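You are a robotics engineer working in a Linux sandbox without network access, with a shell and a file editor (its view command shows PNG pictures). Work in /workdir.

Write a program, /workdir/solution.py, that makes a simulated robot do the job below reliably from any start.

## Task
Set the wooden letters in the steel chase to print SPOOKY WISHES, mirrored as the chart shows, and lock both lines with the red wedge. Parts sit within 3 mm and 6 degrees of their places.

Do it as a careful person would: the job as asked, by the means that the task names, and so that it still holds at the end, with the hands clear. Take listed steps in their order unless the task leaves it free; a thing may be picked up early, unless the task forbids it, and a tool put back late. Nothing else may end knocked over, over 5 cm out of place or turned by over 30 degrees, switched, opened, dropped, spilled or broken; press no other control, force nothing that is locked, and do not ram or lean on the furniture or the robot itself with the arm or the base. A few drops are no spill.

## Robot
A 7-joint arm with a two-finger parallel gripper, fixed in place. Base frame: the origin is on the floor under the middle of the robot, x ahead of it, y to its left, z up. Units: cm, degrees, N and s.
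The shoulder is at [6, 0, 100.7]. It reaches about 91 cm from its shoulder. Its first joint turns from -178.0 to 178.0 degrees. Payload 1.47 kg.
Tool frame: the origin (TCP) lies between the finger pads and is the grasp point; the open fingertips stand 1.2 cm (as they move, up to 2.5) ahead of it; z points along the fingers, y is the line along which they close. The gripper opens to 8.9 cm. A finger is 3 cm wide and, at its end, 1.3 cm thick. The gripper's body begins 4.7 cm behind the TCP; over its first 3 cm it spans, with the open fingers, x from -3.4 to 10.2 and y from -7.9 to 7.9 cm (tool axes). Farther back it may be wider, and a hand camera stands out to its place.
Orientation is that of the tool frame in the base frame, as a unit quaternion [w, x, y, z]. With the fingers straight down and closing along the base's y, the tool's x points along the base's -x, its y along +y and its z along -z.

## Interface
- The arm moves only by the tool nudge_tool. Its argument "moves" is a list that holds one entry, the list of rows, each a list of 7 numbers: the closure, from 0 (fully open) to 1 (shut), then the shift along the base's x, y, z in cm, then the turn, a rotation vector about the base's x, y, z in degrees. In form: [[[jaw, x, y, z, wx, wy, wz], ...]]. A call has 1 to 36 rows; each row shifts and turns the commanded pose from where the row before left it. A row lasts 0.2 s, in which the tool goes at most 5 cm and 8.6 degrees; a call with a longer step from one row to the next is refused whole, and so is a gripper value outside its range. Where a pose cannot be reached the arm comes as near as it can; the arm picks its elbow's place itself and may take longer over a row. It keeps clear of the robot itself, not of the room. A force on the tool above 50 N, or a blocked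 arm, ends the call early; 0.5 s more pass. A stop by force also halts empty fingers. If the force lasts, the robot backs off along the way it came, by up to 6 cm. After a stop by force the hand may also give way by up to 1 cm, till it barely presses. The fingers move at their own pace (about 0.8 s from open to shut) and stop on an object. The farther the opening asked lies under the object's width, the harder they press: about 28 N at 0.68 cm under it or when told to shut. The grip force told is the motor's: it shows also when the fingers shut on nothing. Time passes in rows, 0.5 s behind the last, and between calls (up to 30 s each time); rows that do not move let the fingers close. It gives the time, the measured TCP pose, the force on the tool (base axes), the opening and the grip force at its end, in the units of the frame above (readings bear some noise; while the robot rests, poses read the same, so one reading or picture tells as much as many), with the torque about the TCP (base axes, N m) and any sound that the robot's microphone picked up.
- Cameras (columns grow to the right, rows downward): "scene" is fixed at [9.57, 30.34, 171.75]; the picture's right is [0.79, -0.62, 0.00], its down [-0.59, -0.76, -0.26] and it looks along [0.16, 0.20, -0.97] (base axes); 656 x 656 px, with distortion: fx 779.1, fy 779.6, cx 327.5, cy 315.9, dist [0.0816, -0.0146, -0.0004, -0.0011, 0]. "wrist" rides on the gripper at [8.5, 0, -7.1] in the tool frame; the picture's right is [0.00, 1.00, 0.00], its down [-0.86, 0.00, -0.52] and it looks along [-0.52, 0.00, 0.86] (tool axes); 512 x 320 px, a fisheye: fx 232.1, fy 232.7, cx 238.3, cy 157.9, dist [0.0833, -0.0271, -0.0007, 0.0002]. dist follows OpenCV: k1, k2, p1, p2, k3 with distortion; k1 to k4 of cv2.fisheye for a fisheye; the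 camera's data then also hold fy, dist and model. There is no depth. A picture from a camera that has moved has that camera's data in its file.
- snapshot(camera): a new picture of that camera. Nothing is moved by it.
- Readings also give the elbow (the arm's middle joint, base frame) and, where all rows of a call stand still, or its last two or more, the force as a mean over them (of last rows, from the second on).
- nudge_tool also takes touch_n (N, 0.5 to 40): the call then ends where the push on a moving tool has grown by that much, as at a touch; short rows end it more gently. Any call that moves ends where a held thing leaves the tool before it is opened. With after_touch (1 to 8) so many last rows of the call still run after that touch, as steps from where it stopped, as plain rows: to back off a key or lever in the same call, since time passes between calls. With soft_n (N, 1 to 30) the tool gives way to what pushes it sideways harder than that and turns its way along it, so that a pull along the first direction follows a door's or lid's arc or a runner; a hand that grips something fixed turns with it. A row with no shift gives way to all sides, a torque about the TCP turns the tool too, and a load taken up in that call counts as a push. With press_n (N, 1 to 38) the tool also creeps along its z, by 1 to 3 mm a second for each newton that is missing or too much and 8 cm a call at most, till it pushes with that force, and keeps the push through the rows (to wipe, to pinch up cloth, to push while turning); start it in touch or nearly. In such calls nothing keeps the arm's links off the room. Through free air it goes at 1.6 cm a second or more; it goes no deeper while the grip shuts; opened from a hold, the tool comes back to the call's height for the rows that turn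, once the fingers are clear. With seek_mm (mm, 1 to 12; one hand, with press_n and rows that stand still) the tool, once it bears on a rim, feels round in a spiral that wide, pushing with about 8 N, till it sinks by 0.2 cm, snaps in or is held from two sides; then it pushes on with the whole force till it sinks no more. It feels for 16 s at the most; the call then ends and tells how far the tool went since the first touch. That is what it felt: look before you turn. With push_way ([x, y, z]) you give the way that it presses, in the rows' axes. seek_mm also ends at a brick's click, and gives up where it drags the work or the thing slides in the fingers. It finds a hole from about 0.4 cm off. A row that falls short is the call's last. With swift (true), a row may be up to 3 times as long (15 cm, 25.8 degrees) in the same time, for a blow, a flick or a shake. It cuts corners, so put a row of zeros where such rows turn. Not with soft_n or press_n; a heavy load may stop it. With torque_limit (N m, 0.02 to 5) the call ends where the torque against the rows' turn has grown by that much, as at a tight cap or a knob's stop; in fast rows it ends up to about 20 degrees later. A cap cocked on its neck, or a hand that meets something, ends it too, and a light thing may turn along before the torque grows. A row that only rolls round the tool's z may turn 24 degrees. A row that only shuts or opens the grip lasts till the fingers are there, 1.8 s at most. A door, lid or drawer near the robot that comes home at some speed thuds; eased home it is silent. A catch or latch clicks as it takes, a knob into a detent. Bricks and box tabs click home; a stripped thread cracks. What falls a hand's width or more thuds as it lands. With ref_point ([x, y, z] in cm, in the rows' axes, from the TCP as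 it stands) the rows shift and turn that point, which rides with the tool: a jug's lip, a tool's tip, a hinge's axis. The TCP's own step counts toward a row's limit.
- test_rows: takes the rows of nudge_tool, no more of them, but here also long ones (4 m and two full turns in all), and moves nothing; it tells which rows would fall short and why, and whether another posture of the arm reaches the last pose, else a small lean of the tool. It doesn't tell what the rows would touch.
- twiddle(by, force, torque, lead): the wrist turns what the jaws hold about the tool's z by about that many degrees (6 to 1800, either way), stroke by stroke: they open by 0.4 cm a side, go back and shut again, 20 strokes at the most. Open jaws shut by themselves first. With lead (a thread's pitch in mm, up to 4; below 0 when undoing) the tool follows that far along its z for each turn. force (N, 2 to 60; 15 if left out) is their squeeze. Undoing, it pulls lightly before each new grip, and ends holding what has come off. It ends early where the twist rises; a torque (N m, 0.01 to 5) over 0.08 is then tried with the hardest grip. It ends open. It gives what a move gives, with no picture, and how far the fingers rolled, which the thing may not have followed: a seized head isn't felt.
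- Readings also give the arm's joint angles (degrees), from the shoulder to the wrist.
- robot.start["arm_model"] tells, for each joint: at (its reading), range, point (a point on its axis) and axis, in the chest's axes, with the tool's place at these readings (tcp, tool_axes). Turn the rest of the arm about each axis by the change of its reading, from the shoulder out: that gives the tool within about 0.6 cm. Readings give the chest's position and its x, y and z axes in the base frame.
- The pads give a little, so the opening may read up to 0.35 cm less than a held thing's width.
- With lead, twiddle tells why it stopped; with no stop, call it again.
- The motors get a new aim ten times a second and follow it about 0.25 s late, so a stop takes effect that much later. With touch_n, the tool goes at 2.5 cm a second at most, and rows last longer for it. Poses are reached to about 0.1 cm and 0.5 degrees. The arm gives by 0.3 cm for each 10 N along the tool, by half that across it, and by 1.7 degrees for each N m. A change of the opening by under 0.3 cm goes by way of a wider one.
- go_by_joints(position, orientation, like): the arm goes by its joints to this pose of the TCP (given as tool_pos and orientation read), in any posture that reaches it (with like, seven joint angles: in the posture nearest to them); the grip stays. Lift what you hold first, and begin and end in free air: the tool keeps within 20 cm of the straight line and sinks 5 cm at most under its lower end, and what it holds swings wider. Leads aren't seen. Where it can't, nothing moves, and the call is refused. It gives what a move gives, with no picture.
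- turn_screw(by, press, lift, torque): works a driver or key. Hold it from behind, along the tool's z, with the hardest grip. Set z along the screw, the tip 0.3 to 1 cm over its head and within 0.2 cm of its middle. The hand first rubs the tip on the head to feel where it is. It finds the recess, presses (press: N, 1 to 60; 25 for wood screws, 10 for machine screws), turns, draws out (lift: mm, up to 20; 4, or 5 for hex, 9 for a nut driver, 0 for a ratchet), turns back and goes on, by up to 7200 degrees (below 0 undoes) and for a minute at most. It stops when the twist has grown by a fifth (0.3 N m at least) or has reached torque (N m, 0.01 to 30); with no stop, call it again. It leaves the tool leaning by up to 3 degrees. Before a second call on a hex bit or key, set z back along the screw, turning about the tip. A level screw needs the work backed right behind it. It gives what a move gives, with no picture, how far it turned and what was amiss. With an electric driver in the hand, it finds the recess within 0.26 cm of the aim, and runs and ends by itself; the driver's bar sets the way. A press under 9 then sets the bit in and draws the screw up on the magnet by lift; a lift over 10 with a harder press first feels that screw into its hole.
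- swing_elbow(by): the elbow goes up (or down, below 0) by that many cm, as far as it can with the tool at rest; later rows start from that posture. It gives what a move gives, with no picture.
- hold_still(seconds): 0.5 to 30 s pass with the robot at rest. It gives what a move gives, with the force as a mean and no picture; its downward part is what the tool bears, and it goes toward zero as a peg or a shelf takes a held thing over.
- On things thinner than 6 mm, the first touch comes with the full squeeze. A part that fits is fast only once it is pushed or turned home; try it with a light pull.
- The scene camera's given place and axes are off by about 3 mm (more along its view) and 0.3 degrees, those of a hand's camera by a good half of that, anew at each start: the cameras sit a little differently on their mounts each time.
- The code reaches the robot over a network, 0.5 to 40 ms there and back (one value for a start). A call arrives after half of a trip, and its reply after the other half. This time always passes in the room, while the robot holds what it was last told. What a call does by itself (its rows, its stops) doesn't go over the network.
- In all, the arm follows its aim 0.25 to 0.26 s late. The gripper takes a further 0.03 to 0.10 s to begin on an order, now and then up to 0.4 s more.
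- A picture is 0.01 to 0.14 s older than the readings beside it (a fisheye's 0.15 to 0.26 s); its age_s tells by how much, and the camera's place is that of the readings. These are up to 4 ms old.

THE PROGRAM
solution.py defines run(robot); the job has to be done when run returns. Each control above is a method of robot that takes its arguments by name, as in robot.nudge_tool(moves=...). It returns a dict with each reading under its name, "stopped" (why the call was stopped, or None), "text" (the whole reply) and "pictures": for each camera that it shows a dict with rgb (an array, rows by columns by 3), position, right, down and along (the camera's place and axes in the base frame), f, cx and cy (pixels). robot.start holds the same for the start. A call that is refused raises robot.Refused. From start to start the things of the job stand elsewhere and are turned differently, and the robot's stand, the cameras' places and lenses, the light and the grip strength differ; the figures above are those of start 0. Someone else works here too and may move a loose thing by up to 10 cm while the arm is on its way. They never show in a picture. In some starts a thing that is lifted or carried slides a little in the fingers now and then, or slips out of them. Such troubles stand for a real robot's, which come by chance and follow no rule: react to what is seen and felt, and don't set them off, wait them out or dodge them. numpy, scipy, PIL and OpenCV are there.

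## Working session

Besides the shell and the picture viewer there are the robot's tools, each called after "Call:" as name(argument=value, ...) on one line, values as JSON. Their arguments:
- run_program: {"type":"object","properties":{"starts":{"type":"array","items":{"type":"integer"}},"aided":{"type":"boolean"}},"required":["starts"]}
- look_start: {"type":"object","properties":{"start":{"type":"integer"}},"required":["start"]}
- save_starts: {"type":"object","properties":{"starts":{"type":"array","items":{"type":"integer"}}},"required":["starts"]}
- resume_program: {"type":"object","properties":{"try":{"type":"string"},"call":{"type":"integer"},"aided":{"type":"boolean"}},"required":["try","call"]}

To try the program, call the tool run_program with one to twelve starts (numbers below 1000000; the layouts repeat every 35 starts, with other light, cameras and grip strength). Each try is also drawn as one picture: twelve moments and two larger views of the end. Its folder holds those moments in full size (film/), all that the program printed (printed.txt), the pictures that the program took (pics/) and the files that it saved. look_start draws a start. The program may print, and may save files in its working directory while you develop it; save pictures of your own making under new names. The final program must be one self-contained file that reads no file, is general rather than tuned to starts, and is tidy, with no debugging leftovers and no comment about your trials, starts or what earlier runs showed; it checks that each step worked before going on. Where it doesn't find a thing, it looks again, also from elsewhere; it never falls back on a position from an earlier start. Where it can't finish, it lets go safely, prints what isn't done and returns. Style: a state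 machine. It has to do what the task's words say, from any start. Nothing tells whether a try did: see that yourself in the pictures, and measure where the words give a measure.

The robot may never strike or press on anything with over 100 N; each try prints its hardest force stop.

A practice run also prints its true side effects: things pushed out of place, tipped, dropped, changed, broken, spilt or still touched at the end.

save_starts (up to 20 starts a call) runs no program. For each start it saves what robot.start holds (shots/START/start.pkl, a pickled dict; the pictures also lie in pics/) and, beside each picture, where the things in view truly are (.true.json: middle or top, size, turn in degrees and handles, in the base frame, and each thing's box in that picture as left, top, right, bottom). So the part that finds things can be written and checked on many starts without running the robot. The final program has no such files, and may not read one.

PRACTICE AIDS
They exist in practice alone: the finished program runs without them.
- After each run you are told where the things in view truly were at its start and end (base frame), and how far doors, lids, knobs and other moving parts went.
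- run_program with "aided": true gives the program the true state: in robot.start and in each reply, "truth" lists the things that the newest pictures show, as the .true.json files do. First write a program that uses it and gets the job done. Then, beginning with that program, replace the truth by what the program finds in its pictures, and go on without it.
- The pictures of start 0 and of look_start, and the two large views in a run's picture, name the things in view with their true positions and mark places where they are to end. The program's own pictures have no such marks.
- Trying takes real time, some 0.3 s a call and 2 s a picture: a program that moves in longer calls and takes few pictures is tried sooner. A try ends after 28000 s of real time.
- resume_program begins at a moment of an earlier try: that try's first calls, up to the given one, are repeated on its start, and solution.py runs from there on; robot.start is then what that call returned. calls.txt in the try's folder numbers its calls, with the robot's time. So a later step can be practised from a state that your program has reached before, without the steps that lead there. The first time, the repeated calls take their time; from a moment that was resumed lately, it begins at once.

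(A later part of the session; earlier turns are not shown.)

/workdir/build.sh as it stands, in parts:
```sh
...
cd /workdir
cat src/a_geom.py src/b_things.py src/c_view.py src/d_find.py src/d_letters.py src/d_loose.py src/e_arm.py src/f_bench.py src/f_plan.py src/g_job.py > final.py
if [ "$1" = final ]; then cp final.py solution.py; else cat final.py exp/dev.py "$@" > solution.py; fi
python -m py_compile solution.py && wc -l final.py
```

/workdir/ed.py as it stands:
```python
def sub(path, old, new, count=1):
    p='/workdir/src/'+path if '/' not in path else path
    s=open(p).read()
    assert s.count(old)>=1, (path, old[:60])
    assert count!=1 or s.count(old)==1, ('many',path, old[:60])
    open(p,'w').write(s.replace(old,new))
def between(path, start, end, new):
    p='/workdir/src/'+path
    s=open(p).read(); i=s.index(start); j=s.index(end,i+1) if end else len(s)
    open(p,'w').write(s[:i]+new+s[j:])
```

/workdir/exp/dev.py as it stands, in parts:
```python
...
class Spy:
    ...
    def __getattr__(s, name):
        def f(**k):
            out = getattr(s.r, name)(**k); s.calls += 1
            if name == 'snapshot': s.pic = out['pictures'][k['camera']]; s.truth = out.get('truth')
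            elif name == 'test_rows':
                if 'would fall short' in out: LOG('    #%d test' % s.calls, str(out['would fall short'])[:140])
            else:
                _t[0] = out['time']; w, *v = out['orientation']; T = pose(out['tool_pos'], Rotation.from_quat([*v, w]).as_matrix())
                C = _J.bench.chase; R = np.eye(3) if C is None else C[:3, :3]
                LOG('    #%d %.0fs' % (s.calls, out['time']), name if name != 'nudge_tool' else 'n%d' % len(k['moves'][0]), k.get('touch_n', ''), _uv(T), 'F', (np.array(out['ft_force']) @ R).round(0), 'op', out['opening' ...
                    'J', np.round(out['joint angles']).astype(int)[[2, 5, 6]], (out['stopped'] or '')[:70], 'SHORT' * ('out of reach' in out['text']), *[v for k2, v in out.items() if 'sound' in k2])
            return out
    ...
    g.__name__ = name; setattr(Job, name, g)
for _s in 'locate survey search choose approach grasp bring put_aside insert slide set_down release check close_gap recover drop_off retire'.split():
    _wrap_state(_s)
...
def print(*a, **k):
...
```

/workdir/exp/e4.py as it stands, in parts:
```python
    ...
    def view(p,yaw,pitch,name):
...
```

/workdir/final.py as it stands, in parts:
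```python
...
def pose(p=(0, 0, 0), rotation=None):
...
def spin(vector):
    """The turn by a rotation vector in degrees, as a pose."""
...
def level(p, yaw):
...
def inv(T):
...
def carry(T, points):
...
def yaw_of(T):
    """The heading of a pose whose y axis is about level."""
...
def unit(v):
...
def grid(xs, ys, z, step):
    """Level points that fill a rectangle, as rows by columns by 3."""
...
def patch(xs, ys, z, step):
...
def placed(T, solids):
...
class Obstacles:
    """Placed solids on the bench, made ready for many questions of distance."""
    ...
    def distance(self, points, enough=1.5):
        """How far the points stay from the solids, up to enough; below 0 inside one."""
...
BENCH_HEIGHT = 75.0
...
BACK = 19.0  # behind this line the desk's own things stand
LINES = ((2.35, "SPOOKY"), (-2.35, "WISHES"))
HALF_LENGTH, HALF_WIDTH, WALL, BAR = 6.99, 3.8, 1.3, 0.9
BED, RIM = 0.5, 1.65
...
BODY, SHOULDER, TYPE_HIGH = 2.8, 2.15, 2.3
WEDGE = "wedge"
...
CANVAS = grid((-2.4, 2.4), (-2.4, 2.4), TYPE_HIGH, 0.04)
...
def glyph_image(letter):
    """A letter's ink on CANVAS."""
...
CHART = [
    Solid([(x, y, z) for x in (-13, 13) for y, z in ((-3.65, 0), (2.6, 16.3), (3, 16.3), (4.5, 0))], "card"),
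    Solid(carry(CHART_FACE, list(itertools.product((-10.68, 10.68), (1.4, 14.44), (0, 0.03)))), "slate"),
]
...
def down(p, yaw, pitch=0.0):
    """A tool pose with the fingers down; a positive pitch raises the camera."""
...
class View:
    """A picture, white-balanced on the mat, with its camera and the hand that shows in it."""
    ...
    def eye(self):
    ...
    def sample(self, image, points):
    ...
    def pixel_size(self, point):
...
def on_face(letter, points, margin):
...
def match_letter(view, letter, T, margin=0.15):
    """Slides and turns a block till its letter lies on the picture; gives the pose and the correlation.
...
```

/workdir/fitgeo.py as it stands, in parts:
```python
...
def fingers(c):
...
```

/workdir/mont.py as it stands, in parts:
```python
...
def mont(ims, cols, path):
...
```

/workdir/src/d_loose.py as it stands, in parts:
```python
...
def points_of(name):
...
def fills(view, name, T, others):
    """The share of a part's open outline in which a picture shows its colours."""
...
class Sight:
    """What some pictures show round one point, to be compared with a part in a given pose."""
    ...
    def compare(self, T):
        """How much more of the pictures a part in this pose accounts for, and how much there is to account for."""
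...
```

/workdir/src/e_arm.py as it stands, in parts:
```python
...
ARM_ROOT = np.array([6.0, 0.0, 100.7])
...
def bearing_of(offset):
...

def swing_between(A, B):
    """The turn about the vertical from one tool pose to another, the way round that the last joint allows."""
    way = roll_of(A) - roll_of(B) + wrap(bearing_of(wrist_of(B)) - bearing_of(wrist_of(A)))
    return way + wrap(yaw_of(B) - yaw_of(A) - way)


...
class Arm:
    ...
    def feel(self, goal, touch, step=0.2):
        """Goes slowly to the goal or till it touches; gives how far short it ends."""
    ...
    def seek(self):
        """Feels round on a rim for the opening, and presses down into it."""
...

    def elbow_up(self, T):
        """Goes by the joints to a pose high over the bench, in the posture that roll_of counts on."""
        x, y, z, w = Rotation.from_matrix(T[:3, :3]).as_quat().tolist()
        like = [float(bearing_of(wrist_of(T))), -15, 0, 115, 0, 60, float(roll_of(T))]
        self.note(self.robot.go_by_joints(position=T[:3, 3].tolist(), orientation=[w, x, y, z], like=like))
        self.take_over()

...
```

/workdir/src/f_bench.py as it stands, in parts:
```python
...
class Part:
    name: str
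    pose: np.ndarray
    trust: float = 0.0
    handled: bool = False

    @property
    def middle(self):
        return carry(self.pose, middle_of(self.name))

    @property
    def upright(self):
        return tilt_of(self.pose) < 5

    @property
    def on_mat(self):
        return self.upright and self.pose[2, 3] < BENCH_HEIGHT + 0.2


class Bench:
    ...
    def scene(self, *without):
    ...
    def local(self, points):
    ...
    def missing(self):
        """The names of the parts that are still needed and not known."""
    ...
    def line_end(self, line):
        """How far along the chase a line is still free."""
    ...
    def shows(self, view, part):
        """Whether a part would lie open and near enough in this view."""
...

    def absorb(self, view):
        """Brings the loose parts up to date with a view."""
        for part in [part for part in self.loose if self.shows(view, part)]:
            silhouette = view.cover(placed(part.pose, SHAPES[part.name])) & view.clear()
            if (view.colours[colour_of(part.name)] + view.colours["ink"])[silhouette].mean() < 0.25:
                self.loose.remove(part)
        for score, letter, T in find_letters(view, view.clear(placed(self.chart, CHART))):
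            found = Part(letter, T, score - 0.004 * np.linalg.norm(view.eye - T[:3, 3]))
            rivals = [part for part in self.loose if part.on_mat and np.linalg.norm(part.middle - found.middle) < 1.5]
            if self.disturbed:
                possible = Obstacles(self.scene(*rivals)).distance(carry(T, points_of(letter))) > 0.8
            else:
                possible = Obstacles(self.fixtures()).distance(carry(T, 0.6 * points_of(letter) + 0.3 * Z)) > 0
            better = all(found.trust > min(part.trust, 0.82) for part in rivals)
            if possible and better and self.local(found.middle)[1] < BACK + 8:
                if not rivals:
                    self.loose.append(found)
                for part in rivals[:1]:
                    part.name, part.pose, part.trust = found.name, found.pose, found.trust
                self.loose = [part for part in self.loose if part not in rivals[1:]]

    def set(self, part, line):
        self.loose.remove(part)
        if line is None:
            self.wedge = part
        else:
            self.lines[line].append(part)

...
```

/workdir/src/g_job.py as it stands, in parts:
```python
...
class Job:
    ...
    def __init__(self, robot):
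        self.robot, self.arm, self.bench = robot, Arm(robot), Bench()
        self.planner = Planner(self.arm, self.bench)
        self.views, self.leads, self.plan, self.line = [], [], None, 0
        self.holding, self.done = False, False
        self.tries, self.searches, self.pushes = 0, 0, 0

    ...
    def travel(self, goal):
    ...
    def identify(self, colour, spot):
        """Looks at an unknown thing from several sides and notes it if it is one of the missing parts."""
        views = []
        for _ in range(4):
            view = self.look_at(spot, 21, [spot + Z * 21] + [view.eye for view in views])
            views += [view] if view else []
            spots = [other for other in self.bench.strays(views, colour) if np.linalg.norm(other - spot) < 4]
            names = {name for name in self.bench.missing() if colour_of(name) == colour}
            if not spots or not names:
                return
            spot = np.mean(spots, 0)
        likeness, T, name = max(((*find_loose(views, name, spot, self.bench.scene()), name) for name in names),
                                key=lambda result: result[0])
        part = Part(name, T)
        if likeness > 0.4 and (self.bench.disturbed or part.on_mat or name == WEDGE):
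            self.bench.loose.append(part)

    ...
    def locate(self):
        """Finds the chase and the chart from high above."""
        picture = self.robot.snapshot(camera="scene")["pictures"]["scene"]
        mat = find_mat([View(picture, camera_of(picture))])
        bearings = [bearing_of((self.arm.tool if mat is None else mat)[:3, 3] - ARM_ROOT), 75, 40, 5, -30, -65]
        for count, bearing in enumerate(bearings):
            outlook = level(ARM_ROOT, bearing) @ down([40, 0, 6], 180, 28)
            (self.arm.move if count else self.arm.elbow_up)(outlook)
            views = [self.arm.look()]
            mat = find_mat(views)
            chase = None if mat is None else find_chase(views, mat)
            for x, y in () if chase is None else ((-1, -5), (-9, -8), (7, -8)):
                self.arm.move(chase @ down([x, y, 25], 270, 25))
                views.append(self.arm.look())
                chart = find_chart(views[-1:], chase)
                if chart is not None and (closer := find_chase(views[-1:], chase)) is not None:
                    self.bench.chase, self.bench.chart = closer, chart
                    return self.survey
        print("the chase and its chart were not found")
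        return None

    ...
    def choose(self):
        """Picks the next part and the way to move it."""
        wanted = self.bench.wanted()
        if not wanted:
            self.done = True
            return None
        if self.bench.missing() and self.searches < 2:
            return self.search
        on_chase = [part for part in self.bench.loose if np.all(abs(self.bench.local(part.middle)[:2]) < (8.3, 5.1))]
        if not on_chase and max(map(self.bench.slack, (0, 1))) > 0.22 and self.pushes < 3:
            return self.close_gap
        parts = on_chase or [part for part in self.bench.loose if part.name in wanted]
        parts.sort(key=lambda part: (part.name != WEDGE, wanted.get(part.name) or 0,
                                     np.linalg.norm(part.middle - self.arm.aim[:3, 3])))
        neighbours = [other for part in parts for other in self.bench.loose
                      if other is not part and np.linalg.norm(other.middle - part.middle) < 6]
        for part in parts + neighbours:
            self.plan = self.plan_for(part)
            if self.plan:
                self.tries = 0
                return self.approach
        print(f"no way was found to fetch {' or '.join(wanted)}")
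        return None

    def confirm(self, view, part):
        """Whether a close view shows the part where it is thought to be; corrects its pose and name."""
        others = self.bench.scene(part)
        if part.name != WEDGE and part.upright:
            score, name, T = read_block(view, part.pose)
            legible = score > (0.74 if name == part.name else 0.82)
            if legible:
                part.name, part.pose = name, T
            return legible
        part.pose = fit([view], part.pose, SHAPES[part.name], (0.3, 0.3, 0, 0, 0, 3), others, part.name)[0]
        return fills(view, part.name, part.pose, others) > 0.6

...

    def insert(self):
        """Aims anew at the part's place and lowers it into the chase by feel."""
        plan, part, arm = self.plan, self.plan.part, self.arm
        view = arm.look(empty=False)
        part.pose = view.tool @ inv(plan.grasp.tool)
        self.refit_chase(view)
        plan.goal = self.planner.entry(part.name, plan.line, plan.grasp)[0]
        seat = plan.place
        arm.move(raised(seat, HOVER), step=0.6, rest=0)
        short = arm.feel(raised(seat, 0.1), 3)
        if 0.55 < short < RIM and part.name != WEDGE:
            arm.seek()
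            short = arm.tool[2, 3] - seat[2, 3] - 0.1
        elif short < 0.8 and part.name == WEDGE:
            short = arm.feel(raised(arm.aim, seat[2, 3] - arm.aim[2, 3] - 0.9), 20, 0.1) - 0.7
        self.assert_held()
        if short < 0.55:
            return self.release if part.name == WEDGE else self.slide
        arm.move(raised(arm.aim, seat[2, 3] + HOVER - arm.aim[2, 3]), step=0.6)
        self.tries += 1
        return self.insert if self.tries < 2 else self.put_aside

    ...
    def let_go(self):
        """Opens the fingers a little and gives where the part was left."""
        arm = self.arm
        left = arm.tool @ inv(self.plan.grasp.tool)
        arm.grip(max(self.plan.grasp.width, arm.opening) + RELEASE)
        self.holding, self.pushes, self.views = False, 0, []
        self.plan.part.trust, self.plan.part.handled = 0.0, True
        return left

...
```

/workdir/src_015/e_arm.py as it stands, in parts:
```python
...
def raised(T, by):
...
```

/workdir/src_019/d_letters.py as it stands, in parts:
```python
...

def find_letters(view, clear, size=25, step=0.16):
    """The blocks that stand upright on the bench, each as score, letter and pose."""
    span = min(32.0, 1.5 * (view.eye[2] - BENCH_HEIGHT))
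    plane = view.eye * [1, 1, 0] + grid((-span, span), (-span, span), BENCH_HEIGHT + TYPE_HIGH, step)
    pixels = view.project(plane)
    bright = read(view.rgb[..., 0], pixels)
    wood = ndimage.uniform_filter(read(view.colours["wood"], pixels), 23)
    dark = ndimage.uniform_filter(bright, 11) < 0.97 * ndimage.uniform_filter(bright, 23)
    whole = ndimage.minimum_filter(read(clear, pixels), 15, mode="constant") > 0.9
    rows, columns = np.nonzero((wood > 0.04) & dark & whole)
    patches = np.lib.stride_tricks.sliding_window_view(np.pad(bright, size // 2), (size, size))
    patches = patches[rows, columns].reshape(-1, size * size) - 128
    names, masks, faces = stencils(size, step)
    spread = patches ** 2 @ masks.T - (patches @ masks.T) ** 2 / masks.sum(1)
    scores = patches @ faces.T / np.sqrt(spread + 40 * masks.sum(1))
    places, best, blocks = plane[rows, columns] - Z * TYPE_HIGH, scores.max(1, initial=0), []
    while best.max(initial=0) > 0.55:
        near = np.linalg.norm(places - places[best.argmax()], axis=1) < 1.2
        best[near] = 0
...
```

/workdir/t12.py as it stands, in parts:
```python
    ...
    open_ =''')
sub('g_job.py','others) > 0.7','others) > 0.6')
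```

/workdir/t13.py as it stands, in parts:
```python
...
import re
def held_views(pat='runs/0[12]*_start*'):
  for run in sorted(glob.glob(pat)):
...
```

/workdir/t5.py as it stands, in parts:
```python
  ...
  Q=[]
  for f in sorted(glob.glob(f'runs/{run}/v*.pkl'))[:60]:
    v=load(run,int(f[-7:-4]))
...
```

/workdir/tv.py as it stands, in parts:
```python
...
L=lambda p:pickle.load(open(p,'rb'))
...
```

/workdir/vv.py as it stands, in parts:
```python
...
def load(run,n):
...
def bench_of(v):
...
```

```bash
cd /workdir && cat > t.py <<'EOF'
from ed import *
sub('d_letters.py','''def find_letters(view, clear, size=25, step=0.16):
    """The blocks that stand upright on the bench, each as score, letter and pose."""
    span = min(32.0, 1.5 * (view.eye[2] - BENCH_HEIGHT))
    plane = view.eye * [1, 1, 0] + grid((-span, span), (-span, span), BENCH_HEIGHT + TYPE_HIGH, step)
''','''def find_letters(view, clear, middle, span, size=25, step=0.16):
    """The blocks that stand upright round a point and at its height, each as score, letter and pose."""
    plane = middle + grid((-span, span), (-span, span), TYPE_HIGH, step)
''')
between('f_bench.py','    def absorb','    def set(self','''    def on_the_mat(self, view):
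        """The letters that a view shows standing on the mat."""
        span = min(32.0, 1.5 * (view.eye[2] - BENCH_HEIGHT))
        clear, fixtures = view.clear(placed(self.chart, CHART)), Obstacles(self.fixtures())
        for score, letter, T in find_letters(view, clear, np.r_[view.eye[:2], BENCH_HEIGHT], span):
            core = carry(T, 0.6 * points_of(letter) + 0.3 * Z)
            if self.local(T[:3, 3])[1] < BACK + 8 and fixtures.distance(core) > 0:
                yield score, letter, T

    def in_the_chase(self, view):
        """The letters that a view shows standing in the free end of a line."""
        for score, letter, T in find_letters(view, view.clear(), carry(self.chase, Z * BED), HALF_LENGTH + 1):
            x, y, _ = self.local(T[:3, 3])
            if any(abs(y - at) < 0.4 and -HALF_LENGTH < x < self.line_end(line) for line, (at, _) in enumerate(LINES)):
                yield score, letter, T

    def absorb(self, view):
        """Brings the loose parts up to date with a view."""
        self.loose = [part for part in self.loose if not self.shows(view, part)
                      or fills(view, part.name, part.pose, self.fixtures()) > 0.3]
        for score, letter, T in [*self.on_the_mat(view), *(self.in_the_chase(view) if self.disturbed else ())]:
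            found = Part(letter, T, score - 0.004 * np.linalg.norm(view.eye - T[:3, 3]))
            rivals = [part for part in self.loose if part.upright and np.linalg.norm(part.middle - found.middle) < 1.5]
            if self.disturbed and not self.credible(view, found, self.scene(*rivals)):
                continue
            if not rivals:
                self.loose.append(found)
            elif all(found.trust > min(part.trust, 0.82) for part in rivals):
                rivals[0].name, rivals[0].pose, rivals[0].trust = found.name, found.pose, found.trust
                self.loose = [part for part in self.loose if part not in rivals[1:]]

    def credible(self, view, found, others):
        """Tells a letter that stands there from one that lies on its side or on top of something."""
        steep = unit(view.eye - found.middle)[2] > 0.8
        free = Obstacles(others).distance(carry(found.pose, points_of(found.name)))
        in_line = not found.on_mat
        return (steep or fills(view, found.name, found.pose, others) > 0.9) and (in_line or free > 0.8)

''')
EOF
python t.py; cat > t.py <<'EOF'
from t9 import *
for run,ns in (('021_start5',range(63,72)),('019_start7',range(38,42)),('021_start32',range(21,31))):
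  for n in ns:
    v=load(run,n); b=bench_of(v); b.disturbed=True; out=[]
    for tag,it in (('C',b.in_the_chase(v)),('m',b.on_the_mat(v))):
        for s,l,T in it:
            f=Part(l,T); riv=[p for p in b.loose if p.upright and np.linalg.norm(p.middle-f.middle)<1.5]; o=b.scene(*riv)
            if tag=='C' or (l=='P' and run[-2:]=='32'): out.append('%s%s %.2f %s st%.2f f%.2f'%(tag,l,s,b.local(T[:3,3])[:2].round(1),unit(v.eye-f.middle)[2],fills(v,l,T,o)))
            else: out.append('%.2f'%fills(v,l,T,o))
    print(n,*out,end=' | ')
  print()
EOF
python t.py
```

```text
63 1.00 | 64 | 65 CI 0.86 [ 3.  -2.4] st0.69 f1.00 | 66 CI 0.89 [ 3.1 -2.4] st0.70 f1.00 1.00 | 67 CI 0.87 [ 3.  -2.4] st0.86 f1.00 1.00 1.00 1.00 | 68 CI 0.87 [ 3.  -2.3] st0.99 f0.99 1.00 1.00 1.00 0.98 0.22 | 69 | 70 CI 0.87 [ 3.1 -2.3] st0.84 f1.00 | 71 | 
38 CP 0.88 [4.1 2.5] st1.00 f0.97 1.00 1.00 | 39 CP 0.90 [4.2 2.5] st0.86 f1.00 1.00 | 40 CP 0.88 [4.  2.5] st0.86 f1.00 1.00 1.00 1.00 0.95 | 41 CP 0.89 [4.  2.2] st0.86 f1.00 1.00 1.00 1.00 1.00 1.00 | 
21 1.00 1.00 1.00 1.00 0.99 0.98 0.99 | 22 0.99 1.00 1.00 1.00 1.00 1.00 | 23 1.00 1.00 0.99 1.00 1.00 1.00 | 24 0.98 1.00 1.00 1.00 1.00 1.00 | 25 1.00 1.00 1.00 1.00 1.00 mP 0.84 [23.5 -0.7] st0.74 f0.36 | 26 1.00 1.00 1.00 1.00 1.00 | 27 1.00 0.99 1.00 1.00 1.00 1.00 0.97 | 28 1.00 1.00 1.00 1.00 1.00 0.99 1.00 | 29 1.00 0.98 1.00 1.00 1.00 1.00 | 30 1.00 1.00 1.00 1.00 1.00 1.00 mP 0.83 [23.5 -1.1] st0.75 f0.33 | 
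```

```bash
cd /workdir && cat > t.py <<'EOF'
from ed import *
sub('f_bench.py','''            if self.disturbed and not self.credible(view, found, self.scene(*rivals)):
''','''            if not self.credible(view, found, self.scene(*rivals)):
''')
between('f_bench.py','    def credible','    def set(self','''    def credible(self, view, found, others):
        """Tells a letter that stands where it seems to from one that lies on its side or on top of something."""
        crowded = found.on_mat and Obstacles(others).distance(carry(found.pose, points_of(found.name))) < 0.8
        return fills(view, found.name, found.pose, others) > 0.65 and not (self.disturbed and crowded)

''')
sub('g_job.py','if likeness > 0.4 and','if likeness > 0.35 and')
sub('g_job.py','''        short = arm.feel(raised(seat, 0.1), 3)
''','''        short = arm.feel(raised(seat, 0.1), 3)
        if short > 0.55 and (slid := self.slid_down(view)) > 0.6:
            seat, short = raised(seat, slid), short - slid
''')
sub('g_job.py','''        if 0.55 < short < RIM and part.name != WEDGE:
            arm.seek()
            short = arm.tool[2, 3] - seat[2, 3] - 0.1
        elif short < 0.8 and part.name == WEDGE:
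''','''        if (0.8 if part.name == WEDGE else 0.55) < short < RIM:
            arm.seek()
            short = arm.tool[2, 3] - seat[2, 3] - 0.1
        if short < 0.8 and part.name == WEDGE:
''')
sub('g_job.py','''    def insert(self):''','''    def slid_down(self, view):
        """How much lower than planned this view shows the part hanging in the fingers."""
        part = self.plan.part
        sight = Sight([view], part.name, part.middle, self.bench.scene(part), margin=1.5)
        return max(np.arange(0, 1.7, 0.1), key=lambda slid: sight.compare(raised(part.pose, -slid))[0])

    def insert(self):''')
sub('g_job.py','''            outlook = level(ARM_ROOT, bearing) @ down([40, 0, 6], 180, 28)
            (self.arm.move if count else self.arm.elbow_up)(outlook)
''','''            (self.arm.move if count else self.arm.elbow_up)(outlook(bearing, 28))
''')
sub('e_arm.py','''def swing_between''','''def outlook(bearing, pitch):
    """A tool pose high over the bench, with the camera outwards."""
    return level(ARM_ROOT, bearing) @ down([40, 0, 6], 180, pitch)


def swing_between''')
sub('e_arm.py','''    def elbow_up''','''    @property
    def bent_back(self):
        """Whether the wrist is bent the other way than roll_of counts on."""
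        return self.joints[5] < -20

    def elbow_up''')
sub('g_job.py','''        if self.bench.missing() and self.searches < 2:
''','''        if self.arm.bent_back and not self.unwound:
            return self.unwind
        if self.bench.missing() and self.searches < 2:
''')
sub('g_job.py','''    def confirm(self''','''    def unwind(self):
        """Takes the wrist back to its usual posture, high over the bench."""
        self.unwound = True
        high = outlook(bearing_of(self.arm.aim[:3, 3] - ARM_ROOT), 0)
        self.travel(pose(high[:3, 3] - self.arm.aim[:3, 3]) @ self.arm.aim)
        self.arm.elbow_up(high)
        self.planner.verdicts.clear()
        return self.choose

    def confirm(self''')
sub('g_job.py','self.holding, self.done = False, False','self.holding, self.unwound, self.done = False, False, False')
sub('g_job.py','self.holding, self.pushes, self.views = False, 0, []','self.holding, self.unwound, self.pushes, self.views = False, False, 0, []')
sub('exp/dev.py',"close_gap recover","unwind close_gap recover")
sub('exp/dev.py',"astype(int)[[2, 5, 6]]","astype(int)[[2, 4, 5, 6]]")
EOF
python t.py; python - <<'EOF'
import pickle,glob
s=pickle.load(open(sorted(glob.glob('/workdir/shots/*/start.pkl'))[0],'rb')); print([k for k in s][:20])
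EOF
grep -n "arm_model" -r /workdir/runs/004_start0/*.txt /workdir/runs/002_start1/*.txt 2>/dev/null | head -2 | cut -c1-600
```

```text
['stopped', 'text', 'time', 'tool_pos', 'orientation', 'ft_force', 'wrist_torque', 'opening', 'grasp_force', 'joint angles', 'elbow', 'chest position', 'chest axes', 'pictures']
/workdir/runs/004_start0/printed.txt:24:arm_model {'at': [43.13, -12.49, -5.9, 108.56, -1.28, 83.86, -142.5], 'range': [[-175.0, 175.0], [-116.0, 118.0], [-175.0, 175.0], [-3.0, 181.0], [-175.0, 175.0], [-95.0, 178.0], [-175.0, 175.0]], 'point': [[6.0, 0.0, 0.0], [6.0, 0.0, 0.0], [1.38, -4.33, 28.61], [5.47, -1.24, 29.74], [33.24, 19.86, 33.78], [33.24, 19.86, 33.78], [39.27, 24.49, 24.08]], 'axis': [[0.0, 0.0, 1.0], [-0.6836, 0.7298, 0.0], [-0.1578, -0.1478, 0.9763], [-0.6068, 0.7946, 0.0222], [0.7888, 0.6053, -0.1069], [-0.6088, 0.7933, 0.0], [0.0, 0.0, -1.0]], 'slides': [False, False, False
```

```bash
cd /workdir && cat > t.py <<'EOF'
from ed import *
sub('g_job.py','self.travel(pose(high[:3, 3] - self.arm.aim[:3, 3]) @ self.arm.aim)','self.travel(down(high[:3, 3], yaw_of(self.arm.aim)))')
EOF
python t.py; sed -i "s/^DROPS, CHANCE = .*/DROPS, CHANCE = 4, 0.3/" exp/drops.py; ./build.sh exp/drops.py; rm -rf runs/*/pics; python t3.py 5 25 2>&1 | tail -3
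```

```text
1848 final.py
5 S|-10 i3, P|-20, O|30, O|60, Kx0, Y>mat|0, Yx0, W|0, I|10, S|0, H|0, E|30, S|0, w|0 15
25 Sx0, P>matx30, Px10, Ox0 h8, O|10, K|0, Y|0 h8 i1, W|0, I|0, S|0 h8, Hx20, E|0, S|0, w|0 15
```

Call:
run_program(starts=[1,25,3,4,22,50], aided=true)

```text
start 1: the program ran to its end; ended at 653 s after 427 calls; force stops 0; side effects: none; picture: runs/022_start1/film.png
truly, at the start (base frame, cm): letter s block middle [66.2, 36.9, 76.2], turned -122.0 degrees; letter p block middle [40.5, 42.7, 76.2], turned -87.0 degrees; letter o block middle [50.9, 48.8, 76.2], turned 150.0 degrees; letter o block middle [57.6, 46.9, 76.2], turned 147.0 degrees; letter k block middle [46.8, 32.3, 76.2], turned -120.0 degrees; letter y block middle [46.7, 60.6, 76.2], turned -7.0 degrees; letter w block middle [44.9, 53.0, 76.2], turned 3.0 degrees; letter i block middle [44.4, 37.9, 76.2], turned 174.0 degrees; letter s block middle [55.7, 54.9, 76.2], turned 50.0 degrees; letter h block middle [47.0, 44.1, 76.2], turned 8.0 degrees; letter e block middle [50.8, 37.3, 76.2], turned 40.0 degrees; letter s block middle [62.6, 48.6, 76.2], turned 51.0 degrees; locking wedge middle [57.4, 40.9, 77.0], turned -50.0 degrees
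truly, at the end (base frame, cm): letter s block middle [35.9, 57.0, 76.7], turned -45.0 degrees; letter p block middle [34.5, 58.3, 76.7], turned -45.0 degrees; letter o block middle [33.1, 59.7, 76.7], turned -45.0 degrees; letter o block middle [31.7, 61.2, 76.7], turned 135.0 degrees; letter k block middle [30.1, 62.7, 76.7], turned -45.0 degrees; letter y block middle [28.5, 64.3, 76.7], turned -45.0 degrees; letter w block middle [32.1, 54.1, 76.7], turned -45.0 degrees; letter i block middle [30.5, 55.6, 76.7], turned -45.0 degrees; letter s block middle [29.4, 56.7, 76.7], turned 135.0 degrees; letter h block middle [28.0, 58.2, 76.7], turned 135.0 degrees; letter e block middle [26.4, 59.7, 76.7], turned -45.0 degrees; letter s block middle [25.1, 61.0, 76.7], turned -45.0 degrees; locking wedge middle [25.5, 63.9, 77.5], turned 135.0 degrees; type chart middle [30.3, 74.7, 83.1], turned -39.0 degrees; pen pot middle [62.6, 60.5, 79.9], turned 135.0 degrees; mounted word stamp middle [52.9, 85.9, 76.1], turned 177.0 degrees
truly, parts that move: desk lamp switch slides from 0 (shut) to 2 (open) mm: -0 at the start, -0 to -0 on the way, -0 at the end
bring: x
bring: x
bring: x
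bring: x
SPOOKY WISHES is set and locked.
time 653 calls 427 views 65

start 25: the program ran to its end; ended at 916 s after 581 calls; force stops 0; side effects: none; picture: runs/022_start25/film.png
truly, at the start (base frame, cm): letter s block middle [43.7, 45.3, 76.2], turned 21.0 degrees; letter p block middle [36.8, 63.2, 76.2], turned 172.0 degrees; letter o block middle [36.1, 55.6, 76.2], turned -21.0 degrees; letter o block middle [40.2, 51.3, 76.2], turned -8.0 degrees; letter k block middle [40.2, 34.6, 76.2], turned -159.0 degrees; letter y block middle [51.0, 48.1, 76.2], turned -61.0 degrees; letter w block middle [38.1, 40.7, 76.2], turned -28.0 degrees; letter i block middle [43.7, 30.0, 76.2], turned 65.0 degrees; letter s block middle [40.5, 60.1, 76.2], turned -172.0 degrees; letter h block middle [47.1, 58.4, 76.2], turned 147.0 degrees; letter e block middle [36.4, 47.0, 76.2], turned -73.0 degrees; letter s block middle [28.5, 54.5, 76.2], turned 115.0 degrees; locking wedge middle [45.6, 40.5, 77.0], turned -38.0 degrees
truly, at the end (base frame, cm): letter s block middle [25.3, 60.5, 76.7], turned -45.0 degrees; letter p block middle [24.0, 61.9, 76.7], turned -45.0 degrees; letter o block middle [22.5, 63.3, 76.7], turned 135.0 degrees; letter o block middle [21.0, 64.8, 76.7], turned -44.0 degrees; letter k block middle [19.5, 66.4, 76.7], turned -46.0 degrees; letter y block middle [17.9, 67.9, 76.7], turned -45.0 degrees; letter w block middle [21.5, 57.6, 76.7], turned -45.0 degrees; letter i block middle [19.9, 59.2, 76.7], turned 135.0 degrees; letter s block middle [14.6, 64.6, 76.7], turned -45.0 degrees; letter h block middle [17.4, 61.8, 76.7], turned 135.0 degrees; letter e block middle [15.8, 63.2, 76.7], turned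 -45.0 degrees; letter s block middle [18.8, 60.3, 76.7], turned 135.0 degrees; locking wedge middle [15.0, 67.6, 77.5], turned 135.0 degrees; type chart middle [23.9, 75.7, 83.1], turned -56.0 degrees; pen pot middle [52.3, 64.5, 79.9], turned 140.0 degrees; swing lid middle [52.6, 84.5, 88.7], turned to 0.0 degrees (shut 0.0, open 80.0)
truly, parts that move: desk lamp switch slides from 0 (shut) to 2 (open) mm: -0 at the start, -0 to -0 on the way, -0 at the end; swing lid turns from 0 (shut) to 80 (open) degrees: 0 at the start, 0 to 0 on the way, 0 at the end
bring: x
bring: x
approach: H is not where it was seen
approach: the arm was stopped on its way
approach: H is not where it was seen
approach: H is not where it was seen
approach: H is not where it was seen
grasp: the fingers met something on the way down to H
approach: H is not where it was seen
bring: x
approach: Y is not where it was seen
bring: x
SPOOKY WISHES is set and locked.
time 916 calls 581 views 90

start 3: the program ran to its end; ended at 699 s after 407 calls; force stops 0; side effects: none; picture: runs/022_start3/film.png
truly, at the start (base frame, cm): letter s block middle [66.2, 10.1, 76.2], turned 140.0 degrees; letter p block middle [45.8, 25.9, 76.2], turned -8.0 degrees; letter o block middle [67.9, 15.2, 76.2], turned 83.0 degrees; letter o block middle [48.3, 34.8, 76.2], turned 88.0 degrees; letter k block middle [48.4, 11.2, 76.2], turned 127.0 degrees; letter y block middle [55.2, 29.3, 76.2], turned -4.0 degrees; letter w block middle [59.7, 20.0, 76.2], turned 134.0 degrees; letter i block middle [61.0, 14.5, 76.2], turned 69.0 degrees; letter s block middle [48.4, 20.8, 76.2], turned -87.0 degrees; letter h block middle [67.2, 28.3, 76.2], turned -151.0 degrees; letter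 e block middle [60.4, 28.3, 76.2], turned 42.0 degrees; letter s block middle [66.7, 21.3, 76.2], turned -120.0 degrees; locking wedge middle [65.5, 3.5, 77.0], turned 133.0 degrees; type chart middle [68.4, 51.6, 83.1], turned -81.0 degrees
truly, at the end (base frame, cm): letter s block middle [55.7, 39.9, 76.7], turned -90.0 degrees; letter p block middle [55.7, 41.8, 76.7], turned -90.0 degrees; letter o block middle [55.6, 45.9, 76.7], turned -90.0 degrees; letter o block middle [55.6, 43.8, 76.7], turned 90.0 degrees; letter k block middle [55.7, 48.1, 76.7], turned -90.0 degrees; letter y block middle [55.7, 50.3, 76.7], turned -90.0 degrees; letter w block middle [50.9, 40.6, 76.7], turned -90.0 degrees; letter i block middle [50.9, 42.8, 76.7], turned -90.0 degrees; letter s block middle [50.9, 44.3, 76.7], turned -90.0 degrees; letter h block middle [50.9, 46.4, 76.7], turned -90.0 degrees; letter e block middle [50.9, 48.5, 76.7], turned -90.0 degrees; letter s block middle [50.9, 50.4, 76.7], turned -90.0 degrees; locking wedge middle [53.2, 52.2, 77.5], turned -90.0 degrees; type chart middle [68.4, 51.6, 83.1], turned -81.0 degrees; pen pot middle [77.2, 23.5, 79.9], turned 90.0 degrees; swing lid middle [91.9, 37.6, 88.7], turned to 0.0 degrees (shut 0.0, open 80.0)
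truly, parts that move: desk lamp switch slides from 0 (shut) to 2 (open) mm: -0 at the start, -0 to -0 on the way, -0 at the end; swing lid turns from 0 (shut) to 80 (open) degrees: 0 at the start, 0 to 0 on the way, 0 at the end
bring: x
grasp: the fingers did not close on S
grasp: the fingers met something on the way down to S
SPOOKY WISHES is set and locked.
time 699 calls 407 views 64

start 4: the program ran to its end; ended at 955 s after 634 calls; force stops 0; side effects: none; picture: runs/022_start4/film.png
truly, at the start (base frame, cm): letter s block middle [59.2, 40.7, 76.2], turned -114.0 degrees; letter p block middle [45.9, 66.0, 76.2], turned 166.0 degrees; letter o block middle [41.4, 51.4, 76.2], turned 144.0 degrees; letter o block middle [45.4, 44.2, 76.2], turned -44.0 degrees; letter k block middle [57.1, 47.2, 76.2], turned 129.0 degrees; letter y block middle [36.2, 53.4, 76.2], turned 75.0 degrees; letter w block middle [51.4, 33.6, 76.2], turned -92.0 degrees; letter i block middle [49.9, 46.9, 76.2], turned -120.0 degrees; letter s block middle [29.6, 52.0, 76.2], turned 115.0 degrees; letter h block middle [40.9, 58.8, 76.2], turned 148.0 degrees; letter e block middle [33.7, 48.8, 76.2], turned -168.0 degrees; letter s block middle [34.6, 62.0, 76.2], turned 175.0 degrees; locking wedge middle [41.2, 39.4, 77.0], turned -106.0 degrees
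truly, at the end (base frame, cm): letter s block middle [18.1, 68.1, 76.7], turned -45.0 degrees; letter p block middle [27.5, 65.4, 76.7], turned -45.0 degrees; letter o block middle [26.1, 66.8, 76.7], turned 135.0 degrees; letter o block middle [24.6, 68.3, 76.7], turned 135.0 degrees; letter k block middle [23.0, 69.9, 76.7], turned -46.0 degrees; letter y block middle [31.6, 72.3, 76.0], turned -156.0 degrees; letter w block middle [25.0, 61.1, 76.7], turned -45.0 degrees; letter i block middle [23.5, 62.7, 76.7], turned -45.0 degrees; letter h block middle [20.9, 65.3, 76.7], turned 135.0 degrees; letter e block middle [19.4, 66.8, 76.7], turned -45.0 degrees; letter s block middle [22.4, 63.8, 76.7], turned -45.0 degrees; locking wedge middle [41.2, 39.4, 77.0], turned -106.0 degrees; type chart middle [33.5, 78.8, 83.1], turned -50.0 degrees; pen pot middle [55.5, 67.5, 79.9], turned 135.0 degrees; mounted word stamp middle [45.8, 93.0, 76.1], turned 177.0 degrees; swing lid middle [56.1, 88.0, 88.7], turned to 0.0 degrees (shut 0.0, open 80.0)
truly, parts that move: desk lamp switch slides from 0 (shut) to 2 (open) mm: -0 at the start, -0 to -0 on the way, -0 at the end; supply spool turns from 0 (shut) to 360 (open) degrees: 0 at the start, 0 to 0 on the way, 0 at the end; swing lid turns from 0 (shut) to 80 (open) degrees: 0 at the start, 0 to 0 on the way, 0 at the end
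bring: x
grasp: the fingers did not close on S
approach: S is not where it was seen
bring: x
bring: x
grasp: the arm was stopped on its way
bring: x
search: the arm was stopped on its way
no way was found to fetch Y
Not finished. Set so far: SPOOK / WISHES; the wedge is not in.
time 955 calls 634 views 112

start 22: the program ran to its end; ended at 608 s after 902 calls; force stops 0; side effects: none; picture: runs/022_start22/film.png
truly, at the start (base frame, cm): letter s block middle [49.7, 51.3, 76.2], turned -167.0 degrees; letter p block middle [25.3, 57.9, 76.2], turned -159.0 degrees; letter o block middle [36.8, 69.3, 76.2], turned 25.0 degrees; letter o block middle [32.4, 41.2, 76.2], turned -29.0 degrees; letter k block middle [28.0, 48.7, 76.2], turned 100.0 degrees; letter y block middle [30.3, 71.5, 76.2], turned 154.0 degrees; letter w block middle [32.7, 54.1, 76.2], turned 70.0 degrees; letter i block middle [23.7, 51.4, 76.2], turned -101.0 degrees; letter s block middle [31.8, 60.9, 76.2], turned 138.0 degrees; letter h block middle [15.2, 58.2, 76.2], turned 105.0 degrees; letter e block middle [23.8, 67.8, 76.2], turned 69.0 degrees; letter s block middle [37.3, 45.3, 76.2], turned 156.0 degrees; locking wedge middle [41.4, 43.5, 77.4], turned -45.0 degrees
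truly, at the end (base frame, cm): letter s block middle [7.5, 71.6, 76.7], turned -45.0 degrees; letter p block middle [16.9, 68.9, 76.7], turned -45.0 degrees; letter o block middle [15.5, 70.4, 76.7], turned 135.0 degrees; letter o block middle [14.0, 71.8, 76.7], turned -45.0 degrees; letter k block middle [12.4, 73.3, 76.7], turned -45.0 degrees; letter y block middle [10.9, 74.9, 76.7], turned -45.0 degrees; letter w block middle [14.4, 64.7, 76.7], turned -45.0 degrees; letter i block middle [12.8, 66.2, 76.7], turned -45.0 degrees; letter s block middle [11.7, 67.3, 76.7], turned -45.0 degrees; letter h block middle [10.3, 68.8, 76.7], turned 135.0 degrees; letter e block middle [8.8, 70.3, 76.7], turned -45.0 degrees; letter s block middle [18.2, 67.5, 76.7], turned 135.0 degrees; locking wedge middle [7.9, 74.6, 77.5], turned -45.0 degrees; type chart middle [10.2, 86.3, 83.1], turned -20.0 degrees; pen pot middle [44.9, 71.1, 79.9], turned 135.0 degrees; swing lid middle [45.5, 91.6, 88.7], turned to 0.0 degrees (shut 0.0, open 80.0)
truly, parts that move: desk lamp switch slides from 0 (shut) to 2 (open) mm: -0 at the start, -0 to -0 on the way, -0 at the end; swing lid turns from 0 (shut) to 80 (open) degrees: 0 at the start, 0 to 0 on the way, 0 at the end
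grasp: the fingers did not close on P
bring: x
bring: x
SPOOKY WISHES is set and locked.
time 608 calls 902 views 60

start 50: the program ran to its end; ended at 943 s after 545 calls; force stops 0; side effects: none; picture: runs/022_start50/film.png
truly, at the start (base frame, cm): letter s block middle [47.8, 38.7, 76.2], turned 92.0 degrees; letter p block middle [31.0, 43.2, 76.2], turned -128.0 degrees; letter o block middle [38.7, 47.9, 76.2], turned 168.0 degrees; letter o block middle [31.2, 29.9, 76.2], turned 174.0 degrees; letter k block middle [27.4, 34.8, 76.2], turned 60.0 degrees; letter y block middle [23.8, 54.1, 76.2], turned 162.0 degrees; letter w block middle [25.2, 45.4, 76.2], turned 19.0 degrees; letter i block middle [31.0, 55.5, 76.2], turned 161.0 degrees; letter s block middle [18.5, 46.6, 76.2], turned 88.0 degrees; letter h block middle [28.2, 58.9, 76.2], turned -55.0 degrees; letter e block middle [21.6, 38.4, 76.2], turned 43.0 degrees; letter s block middle [39.1, 33.4, 76.2], turned 21.0 degrees; locking wedge middle [36.3, 39.6, 77.0], turned 94.0 degrees; desk lamp middle [63.9, 56.2, 97.8], turned 135.0 degrees; pen pot middle [44.9, 56.9, 79.9], turned 135.0 degrees; desk lamp switch middle [55.5, 54.4, 77.2], slid to -0.0 (shut 0.0, open 0.2)
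truly, at the end (base frame, cm): letter s block middle [7.4, 57.6, 76.7], turned -45.0 degrees; letter p block middle [16.9, 54.7, 76.7], turned -45.0 degrees; letter o block middle [14.0, 57.7, 76.7], turned 135.0 degrees; letter o block middle [15.5, 56.2, 76.7], turned -45.0 degrees; letter k block middle [12.4, 59.2, 76.7], turned -45.0 degrees; letter y block middle [10.9, 60.8, 76.7], turned -45.0 degrees; letter w block middle [14.4, 50.5, 76.7], turned -45.0 degrees; letter i block middle [12.8, 52.1, 76.7], turned -45.0 degrees; letter s block middle [11.8, 53.2, 76.7], turned -45.0 degrees; letter h block middle [10.3, 54.7, 76.7], turned -45.0 degrees; letter e block middle [8.8, 56.2, 76.7], turned -45.0 degrees; letter s block middle [18.2, 53.4, 76.7], turned -45.0 degrees; locking wedge middle [7.9, 60.5, 77.5], turned 135.0 degrees; type chart middle [14.1, 68.3, 83.1], turned -45.0 degrees; pen pot middle [44.9, 56.9, 79.9], turned 135.0 degrees; mounted word stamp middle [35.2, 82.3, 76.1], turned 177.0 degrees
truly, parts that move: desk lamp switch slides from 0 (shut) to 2 (open) mm: -0 at the start, -0 to -0 on the way, -0 at the end
bring: x
bring: x
bring: x
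bring: x
SPOOKY WISHES is set and locked.
time 943 calls 545 views 79
```

```bash
cd /workdir; rm -rf runs/*/pics; for s in 1 25 3 4 22 50; do ./lg.sh 022_start$s | cut -c1-1500; done
```

```text
022_start1: [wedge] sea[wedge 0.84 err 0.1 t0/0] #45 S [0.89S f0.018]|10 i(0.99) clo(0.06) P|0 #96 O [0.85O]|0 <<#110 DROP [8.43 3.9  8.13]>> sea[O 0.73 err 0.1 t0/0] #136 O [0.89O]x10 <<#150 DROP [0.14 2.49 6.92]>> sea O|0* O|0 #200 K [0.87K]|0 <<#214 DROP [-3.01  2.07  7.14] ya>> sea K|0 Y|10 W|0 I|0 #299 S [0.92S f0.002]|20 i(0.05) #319 H [0.87H]|0 <<#333 DROP [12.69 -0.16  7.92] ya>> sea H|0 E|0 S|10 #402 wedge |0 i(-0.03) <<#427 DONE>> <<#427 time 653 calls 427 views 65>>
022_start25: [wedge] sea[wedge 0.85 err 0.1 t0/0] #37 S [0.93S f0.008]x0 i*(0.01) #59 P [0.96P]x30>mat set #76 P [0.96P]x0 i(2.16) clo(0.14) #106 O [0.88O]x0 i(2.16) clo(0.03) #136 O [0.93O]|10 <<#150 DROP [11.43  3.49  9.73] ya>> sea #155 O [0.75O]|0 i(-0.01) K|0 Y|0 W|0 #240 I [0.96I]|0 <<#254 DROP [ 5.92 -2.49  7.93] ya>> sea I|0 #279 S [0.95S f0.001]|0 i(0.13) #299 H [0.55I] <<#304 approach: H is not where it was seen>> rec sea #309 H  {#317 522s n27  [23.37 15.95 15.33]   SHORT} <<#317 approach: stopped>> rec sea #321 H [0.00S f0.000] <<#326 approach: H is not where it was seen>> rec sea #331 H [0.00S f0.000] <<#336 approach: H is not where it was seen>> rec sea #341 H [0.00S f0.000] <<#346 approach: H is not where it was seen>> rec sea #351 H [0.91H]|0 <<#360 grasp: the fingers met something on the way down to H>> rec sea #365 H [0.62H] <<#370 approach: H is not where it was seen>> rec sea #375 H [0.92H]x20 i*(2.03) clo(0.13) #410 E [0.93E]|0 <<#424 DROP [11.42 -0.55  8.09] ya>> sea #445 Y [0.00S f0.000] <<#450 approach: Y is not where it was seen>> rec #451 E [0.95E]|0 i(0.47) clo(0.13) S|10 #507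 wedge |0 <<#521 DROP [-6.27 -0.31  9.5 ] ya>> sea[wedge 0.81 err 0.2 t0/0] #552 wedge |0 i(0.06) <<#581 DONE>> <<#581 time 916 calls 581 views 90>>
022_start3: [wedge] sea[wedge 0.83 err 0.0 t0/0] #38 S [0.94S f0.003]|0 i(0.04) P|0 O|0 O|0 #119 K [0.92K]|0 <<#133 DROP [22.63 -2.11  8.07] ya>> sea #154 K [0.86K]|0 i(0.62) clo(0.02) Y|10 W|0 #226 I [0.92I]|0 i(0.73) clo(0.12) #257 S [0.96S f0.016]|0 i(0.62) clo(-0.08) #288 H [0.83H]|20 i(-0.08) E|0 #328 S [0.96S f0.012]|30 <<#339 grasp: the fingers did not close on S>> rec sea #344 S [0.96S f0.012]|10 <<#353 grasp: the fingers met something on the way down to S>> rec sea S|0 #382 wedge |10 i(-0.02) <<#407 DONE>> <<#407 time 699 calls 407 views 64>>
022_start4: [wedge] sea[wedge 0.86 err 0.1 t0/0] #37 S [0.94S f0.008]|0 <<#52 DROP [5.83 2.09 7.01]>> sea #57 S [0.77S f0.025]|0 <<#68 grasp: the fingers did not close on S>> rec sea #73 S [0.86S f0.003]|0 #78 S [0.76K] <<#83 approach: S is not where it was seen>> rec sea #96 S [0.79S f-0.014]|0 #101 S [0.83S f0.018]|0 i(0.01) #135 P [0.94P]x30>mat set P|0 #182 O [0.86O]|10 <<#197 DROP [17.95  2.64  8.17] ya>> sea O|10* #223 O [0.83O]|10 <<#237 DROP [9.39 1.77 8.52]>> sea[O 0.18 err 6.4 t0/90][O] sea[O 0.58 err 0.1 t90/90] #319 O x60>mat set #336 O [0.94O]|10 i(1.03) clo(0.05) #367 K [0.88K]|10 {#378 603s n5  [38.21 10.41  7.  ]  row 5: SLIP; the com} <<#378 grasp: stopped>> rec sea K|10 #403 Y [0.96Y]|10 <<#417 DROP [-1.77  2.32  8.49] ya>> sea {#421 659s n14  [-1.81  2.42 14.64]   SHORT} <<#421 search: stopped>> rec sea[Y] sea[Y] W|0 I|0 S|0 H|0* E|0 #607 S [0.92S f0.006]|20 S|20 <<#633 no way was found to fetch Y>> <<#634 Not finished. Set so far: SPOOK / WISHES; the wedge is not in.>> <<#634 time 955 calls 634 views 112>>
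022_start22: [wedge] sea[wedge 0.89 err 0.0 t0/0] #37 S [0.94S f0.003]|10 i(0.00) #57 P [0.96P]|10 <<#68 grasp: the fingers did not close on P>> rec sea P|10 O|20 O|10 K|20 #439 Y [0.95Y]|20>mat set Y|20 #701 W [0.93W]|0 <<#715 DROP [16.34  0.57  6.93] ya>> sea #720 W [0.94W]|0 <<#734 DROP [ 9.21 -1.3   6.87] ya>> sea W|0 I|0 S|0 H|0 #819 E [0.95E]x10 i(2.34) clo(-0.06) #853 S [0.90S f0.002]|20 i(-0.06) #877 wedge |20 i(-0.07) <<#902 DONE>> <<#902 time 608 calls 902 views 60>>
022_start50: [wedge] sea[wedge 0.88 err 0.1 t0/0] #37 S [0.90S f0.012]x0 i(-0.00) P|45 unw #83 O [0.92O]x0 <<#97 DROP [17.91 -1.6   8.01] ya>> sea[O 0.74 err 0.1 t90/90] #119 O x60>mat set unw #139 O [0.93O]x0 i(2.15) clo(-0.03) #174 O [0.87O]x20 <<#188 DROP [-2.02  2.07  7.03] ya>> sea #193 O [0.93O]x0 <<#207 DROP [-1.58  2.43  7.32] ya>> sea #212 O [0.80O]x30>mat #217 O [0.91O]|0>mat #227 O [0.93O]x0 i(1.98) clo(-0.04) #261 K [0.93K]x0 i*(1.96) clo(0.02) #293 Y [0.97Y]|20>mat set #310 Y [0.96Y]x0 i(1.68) clo(0.05) #341 W [0.93W]|0 <<#355 DROP [ 5.24 -2.25  6.72] ya>> sea[W 0.81 err 0.1 t90/90] #377 W x70>mat set W|0 I|0 #434 S [0.93S f0.000]|10 i*(0.14) H|20 E|0 S|0 #520 wedge |0 i(-0.03) <<#545 DONE>> <<#545 time 943 calls 545 views 79>>
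```

```bash
cd /workdir && cat > t14.py <<'EOF'
from vv import *
rng=np.random.default_rng(0); D=[]
for run in sorted(glob.glob('runs/0[12]*_start*')):
    run=run[5:]
    if int(run[:3]) not in (14,15,19,21,22): continue
    seen=set()
    for f in sorted(glob.glob(f'runs/{run}/v*.pkl')):
        c=L(f); t=c['truth']
        if t is None or c['chase'] is None or c['chart'] is None: continue
        t=t.get('things',t) if isinstance(t,dict) else t; v=None; eye=c['camera'][:3,3]
        for x in t:
            if 'letter s' not in x['name'] or x['tilt']>2: continue
            p=np.array(x['centre']); d=np.linalg.norm(eye-p-Z*1.15); st=(eye-p-Z*1.15)[2]/d
            key=tuple(np.rint(np.r_[p,eye/2]))
            if d>24 or st<.6 or key in seen or p[2]>77: continue
            v=v or View(c['pic'],c['camera'],c['tool'],c['opening']); T=level(p-Z*1.15,x['yaw']); T[2,3]=75+.5*(p[2]>76.45)
            if v.sample(v.clear(),carry(T,patch((-1.2,1.2),(-1.6,1.6),2.3,.4))).min()<.9: continue
            A,a=match_letter(v,'S',T,-.05)
            if a<.85: continue
            B,b=match_letter(v,'S',A@spin(Z*180),-.05); seen.add(key)
            D.append(dict(run=run,n=int(f[-7:-4]),d=d,st=st,a=a,b=b,T=A,eye=carry(inv(A),v.eye),img=np.dstack([v.sample(v.rgb[...,k],carry(A,CANVAS)) for k in range(3)]).astype(np.float16),px=v.pixel_size(p+Z*1.15)))
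pickle.dump(D,open('s_samples.pkl','wb')); print(len(D))
d,st,m=np.array([(x['d'],x['st'],x['a']-x['b']) for x in D]).T
for lo,hi in ((0,13),(13,16),(16,20),(20,24)):
    for l,h in ((.6,.8),(.8,.92),(.92,1.01)):
        k=(d>=lo)&(d<hi)&(st>=l)&(st<h)
        if k.sum(): print(lo,hi,l,k.sum(),'mean %.4f sd %.4f wrong %d'%(m[k].mean(),m[k].std(),(m[k]<0).sum()))
EOF
time python t14.py
```

```text
780
0 13 0.6 13 mean 0.0089 sd 0.0101 wrong 2
0 13 0.8 27 mean 0.0154 sd 0.0052 wrong 0
0 13 0.92 40 mean 0.0119 sd 0.0036 wrong 0
13 16 0.6 88 mean 0.0113 sd 0.0067 wrong 5
13 16 0.8 89 mean 0.0129 sd 0.0063 wrong 1
13 16 0.92 48 mean 0.0122 sd 0.0042 wrong 0
16 20 0.6 167 mean 0.0126 sd 0.0083 wrong 6
16 20 0.8 52 mean 0.0124 sd 0.0043 wrong 0
16 20 0.92 26 mean 0.0091 sd 0.0037 wrong 1
20 24 0.6 80 mean 0.0086 sd 0.0066 wrong 4
20 24 0.8 22 mean 0.0117 sd 0.0058 wrong 0
20 24 0.92 128 mean 0.0099 sd 0.0040 wrong 1
real	1m1.580s
user	0m43.622s
sys	0m7.986s
```

```bash
cd /workdir && cat > t.py <<'EOF'
from vv import *
D=L('s_samples.pkl'); m=on_face('S',CANVAS,-.05); g=glyph_image('S'); ims=[]
def norm(x):
    I=x['img'][...,0].astype(np.float32); lo=np.median(I[cv2.erode(g,np.ones((7,7)))>.9]); hi=np.percentile(I[m],92); return (hi-I)/(hi-lo)
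S=[x for x in D if x['st']>.92 and x['d']<17]; M=np.mean([norm(x) for x in S],0); G=cv2.GaussianBlur(g,(0,0),1.6)
f=lambda I,k,o: cv2.resize(np.uint8(np.clip(o+k*I*m,0,255))[20:-20,30:-30][::-1],None,fx=4,fy=4)
mont([cv2.cvtColor(i,cv2.COLOR_GRAY2BGR) for i in (f(M,200,30),f(M-G,400,128),f(M-M[::-1,::-1],300,128),f(G-G[::-1,::-1],300,128))],4,'m.png')
for x in D:
    if x['st']>.85 and x['a']-x['b']<.003: print(x['run'],x['n'],round(x['d']),'%.2f %.3f %.4f'%(x['st'],x['a'],x['a']-x['b']))
EOF
python t.py
```

```text
015_start5 52 23 0.99 0.974 0.0016
021_start32 109 20 0.98 0.920 0.0030
021_start9 89 22 0.99 0.977 0.0012
022_start22 53 16 0.93 0.879 0.0002
022_start22 60 21 0.95 0.943 0.0019
022_start25 47 24 0.96 0.961 0.0016
022_start25 62 21 0.95 0.969 -0.0009
022_start25 84 18 0.93 0.943 -0.0001
022_start50 79 20 0.98 0.966 0.0005
```

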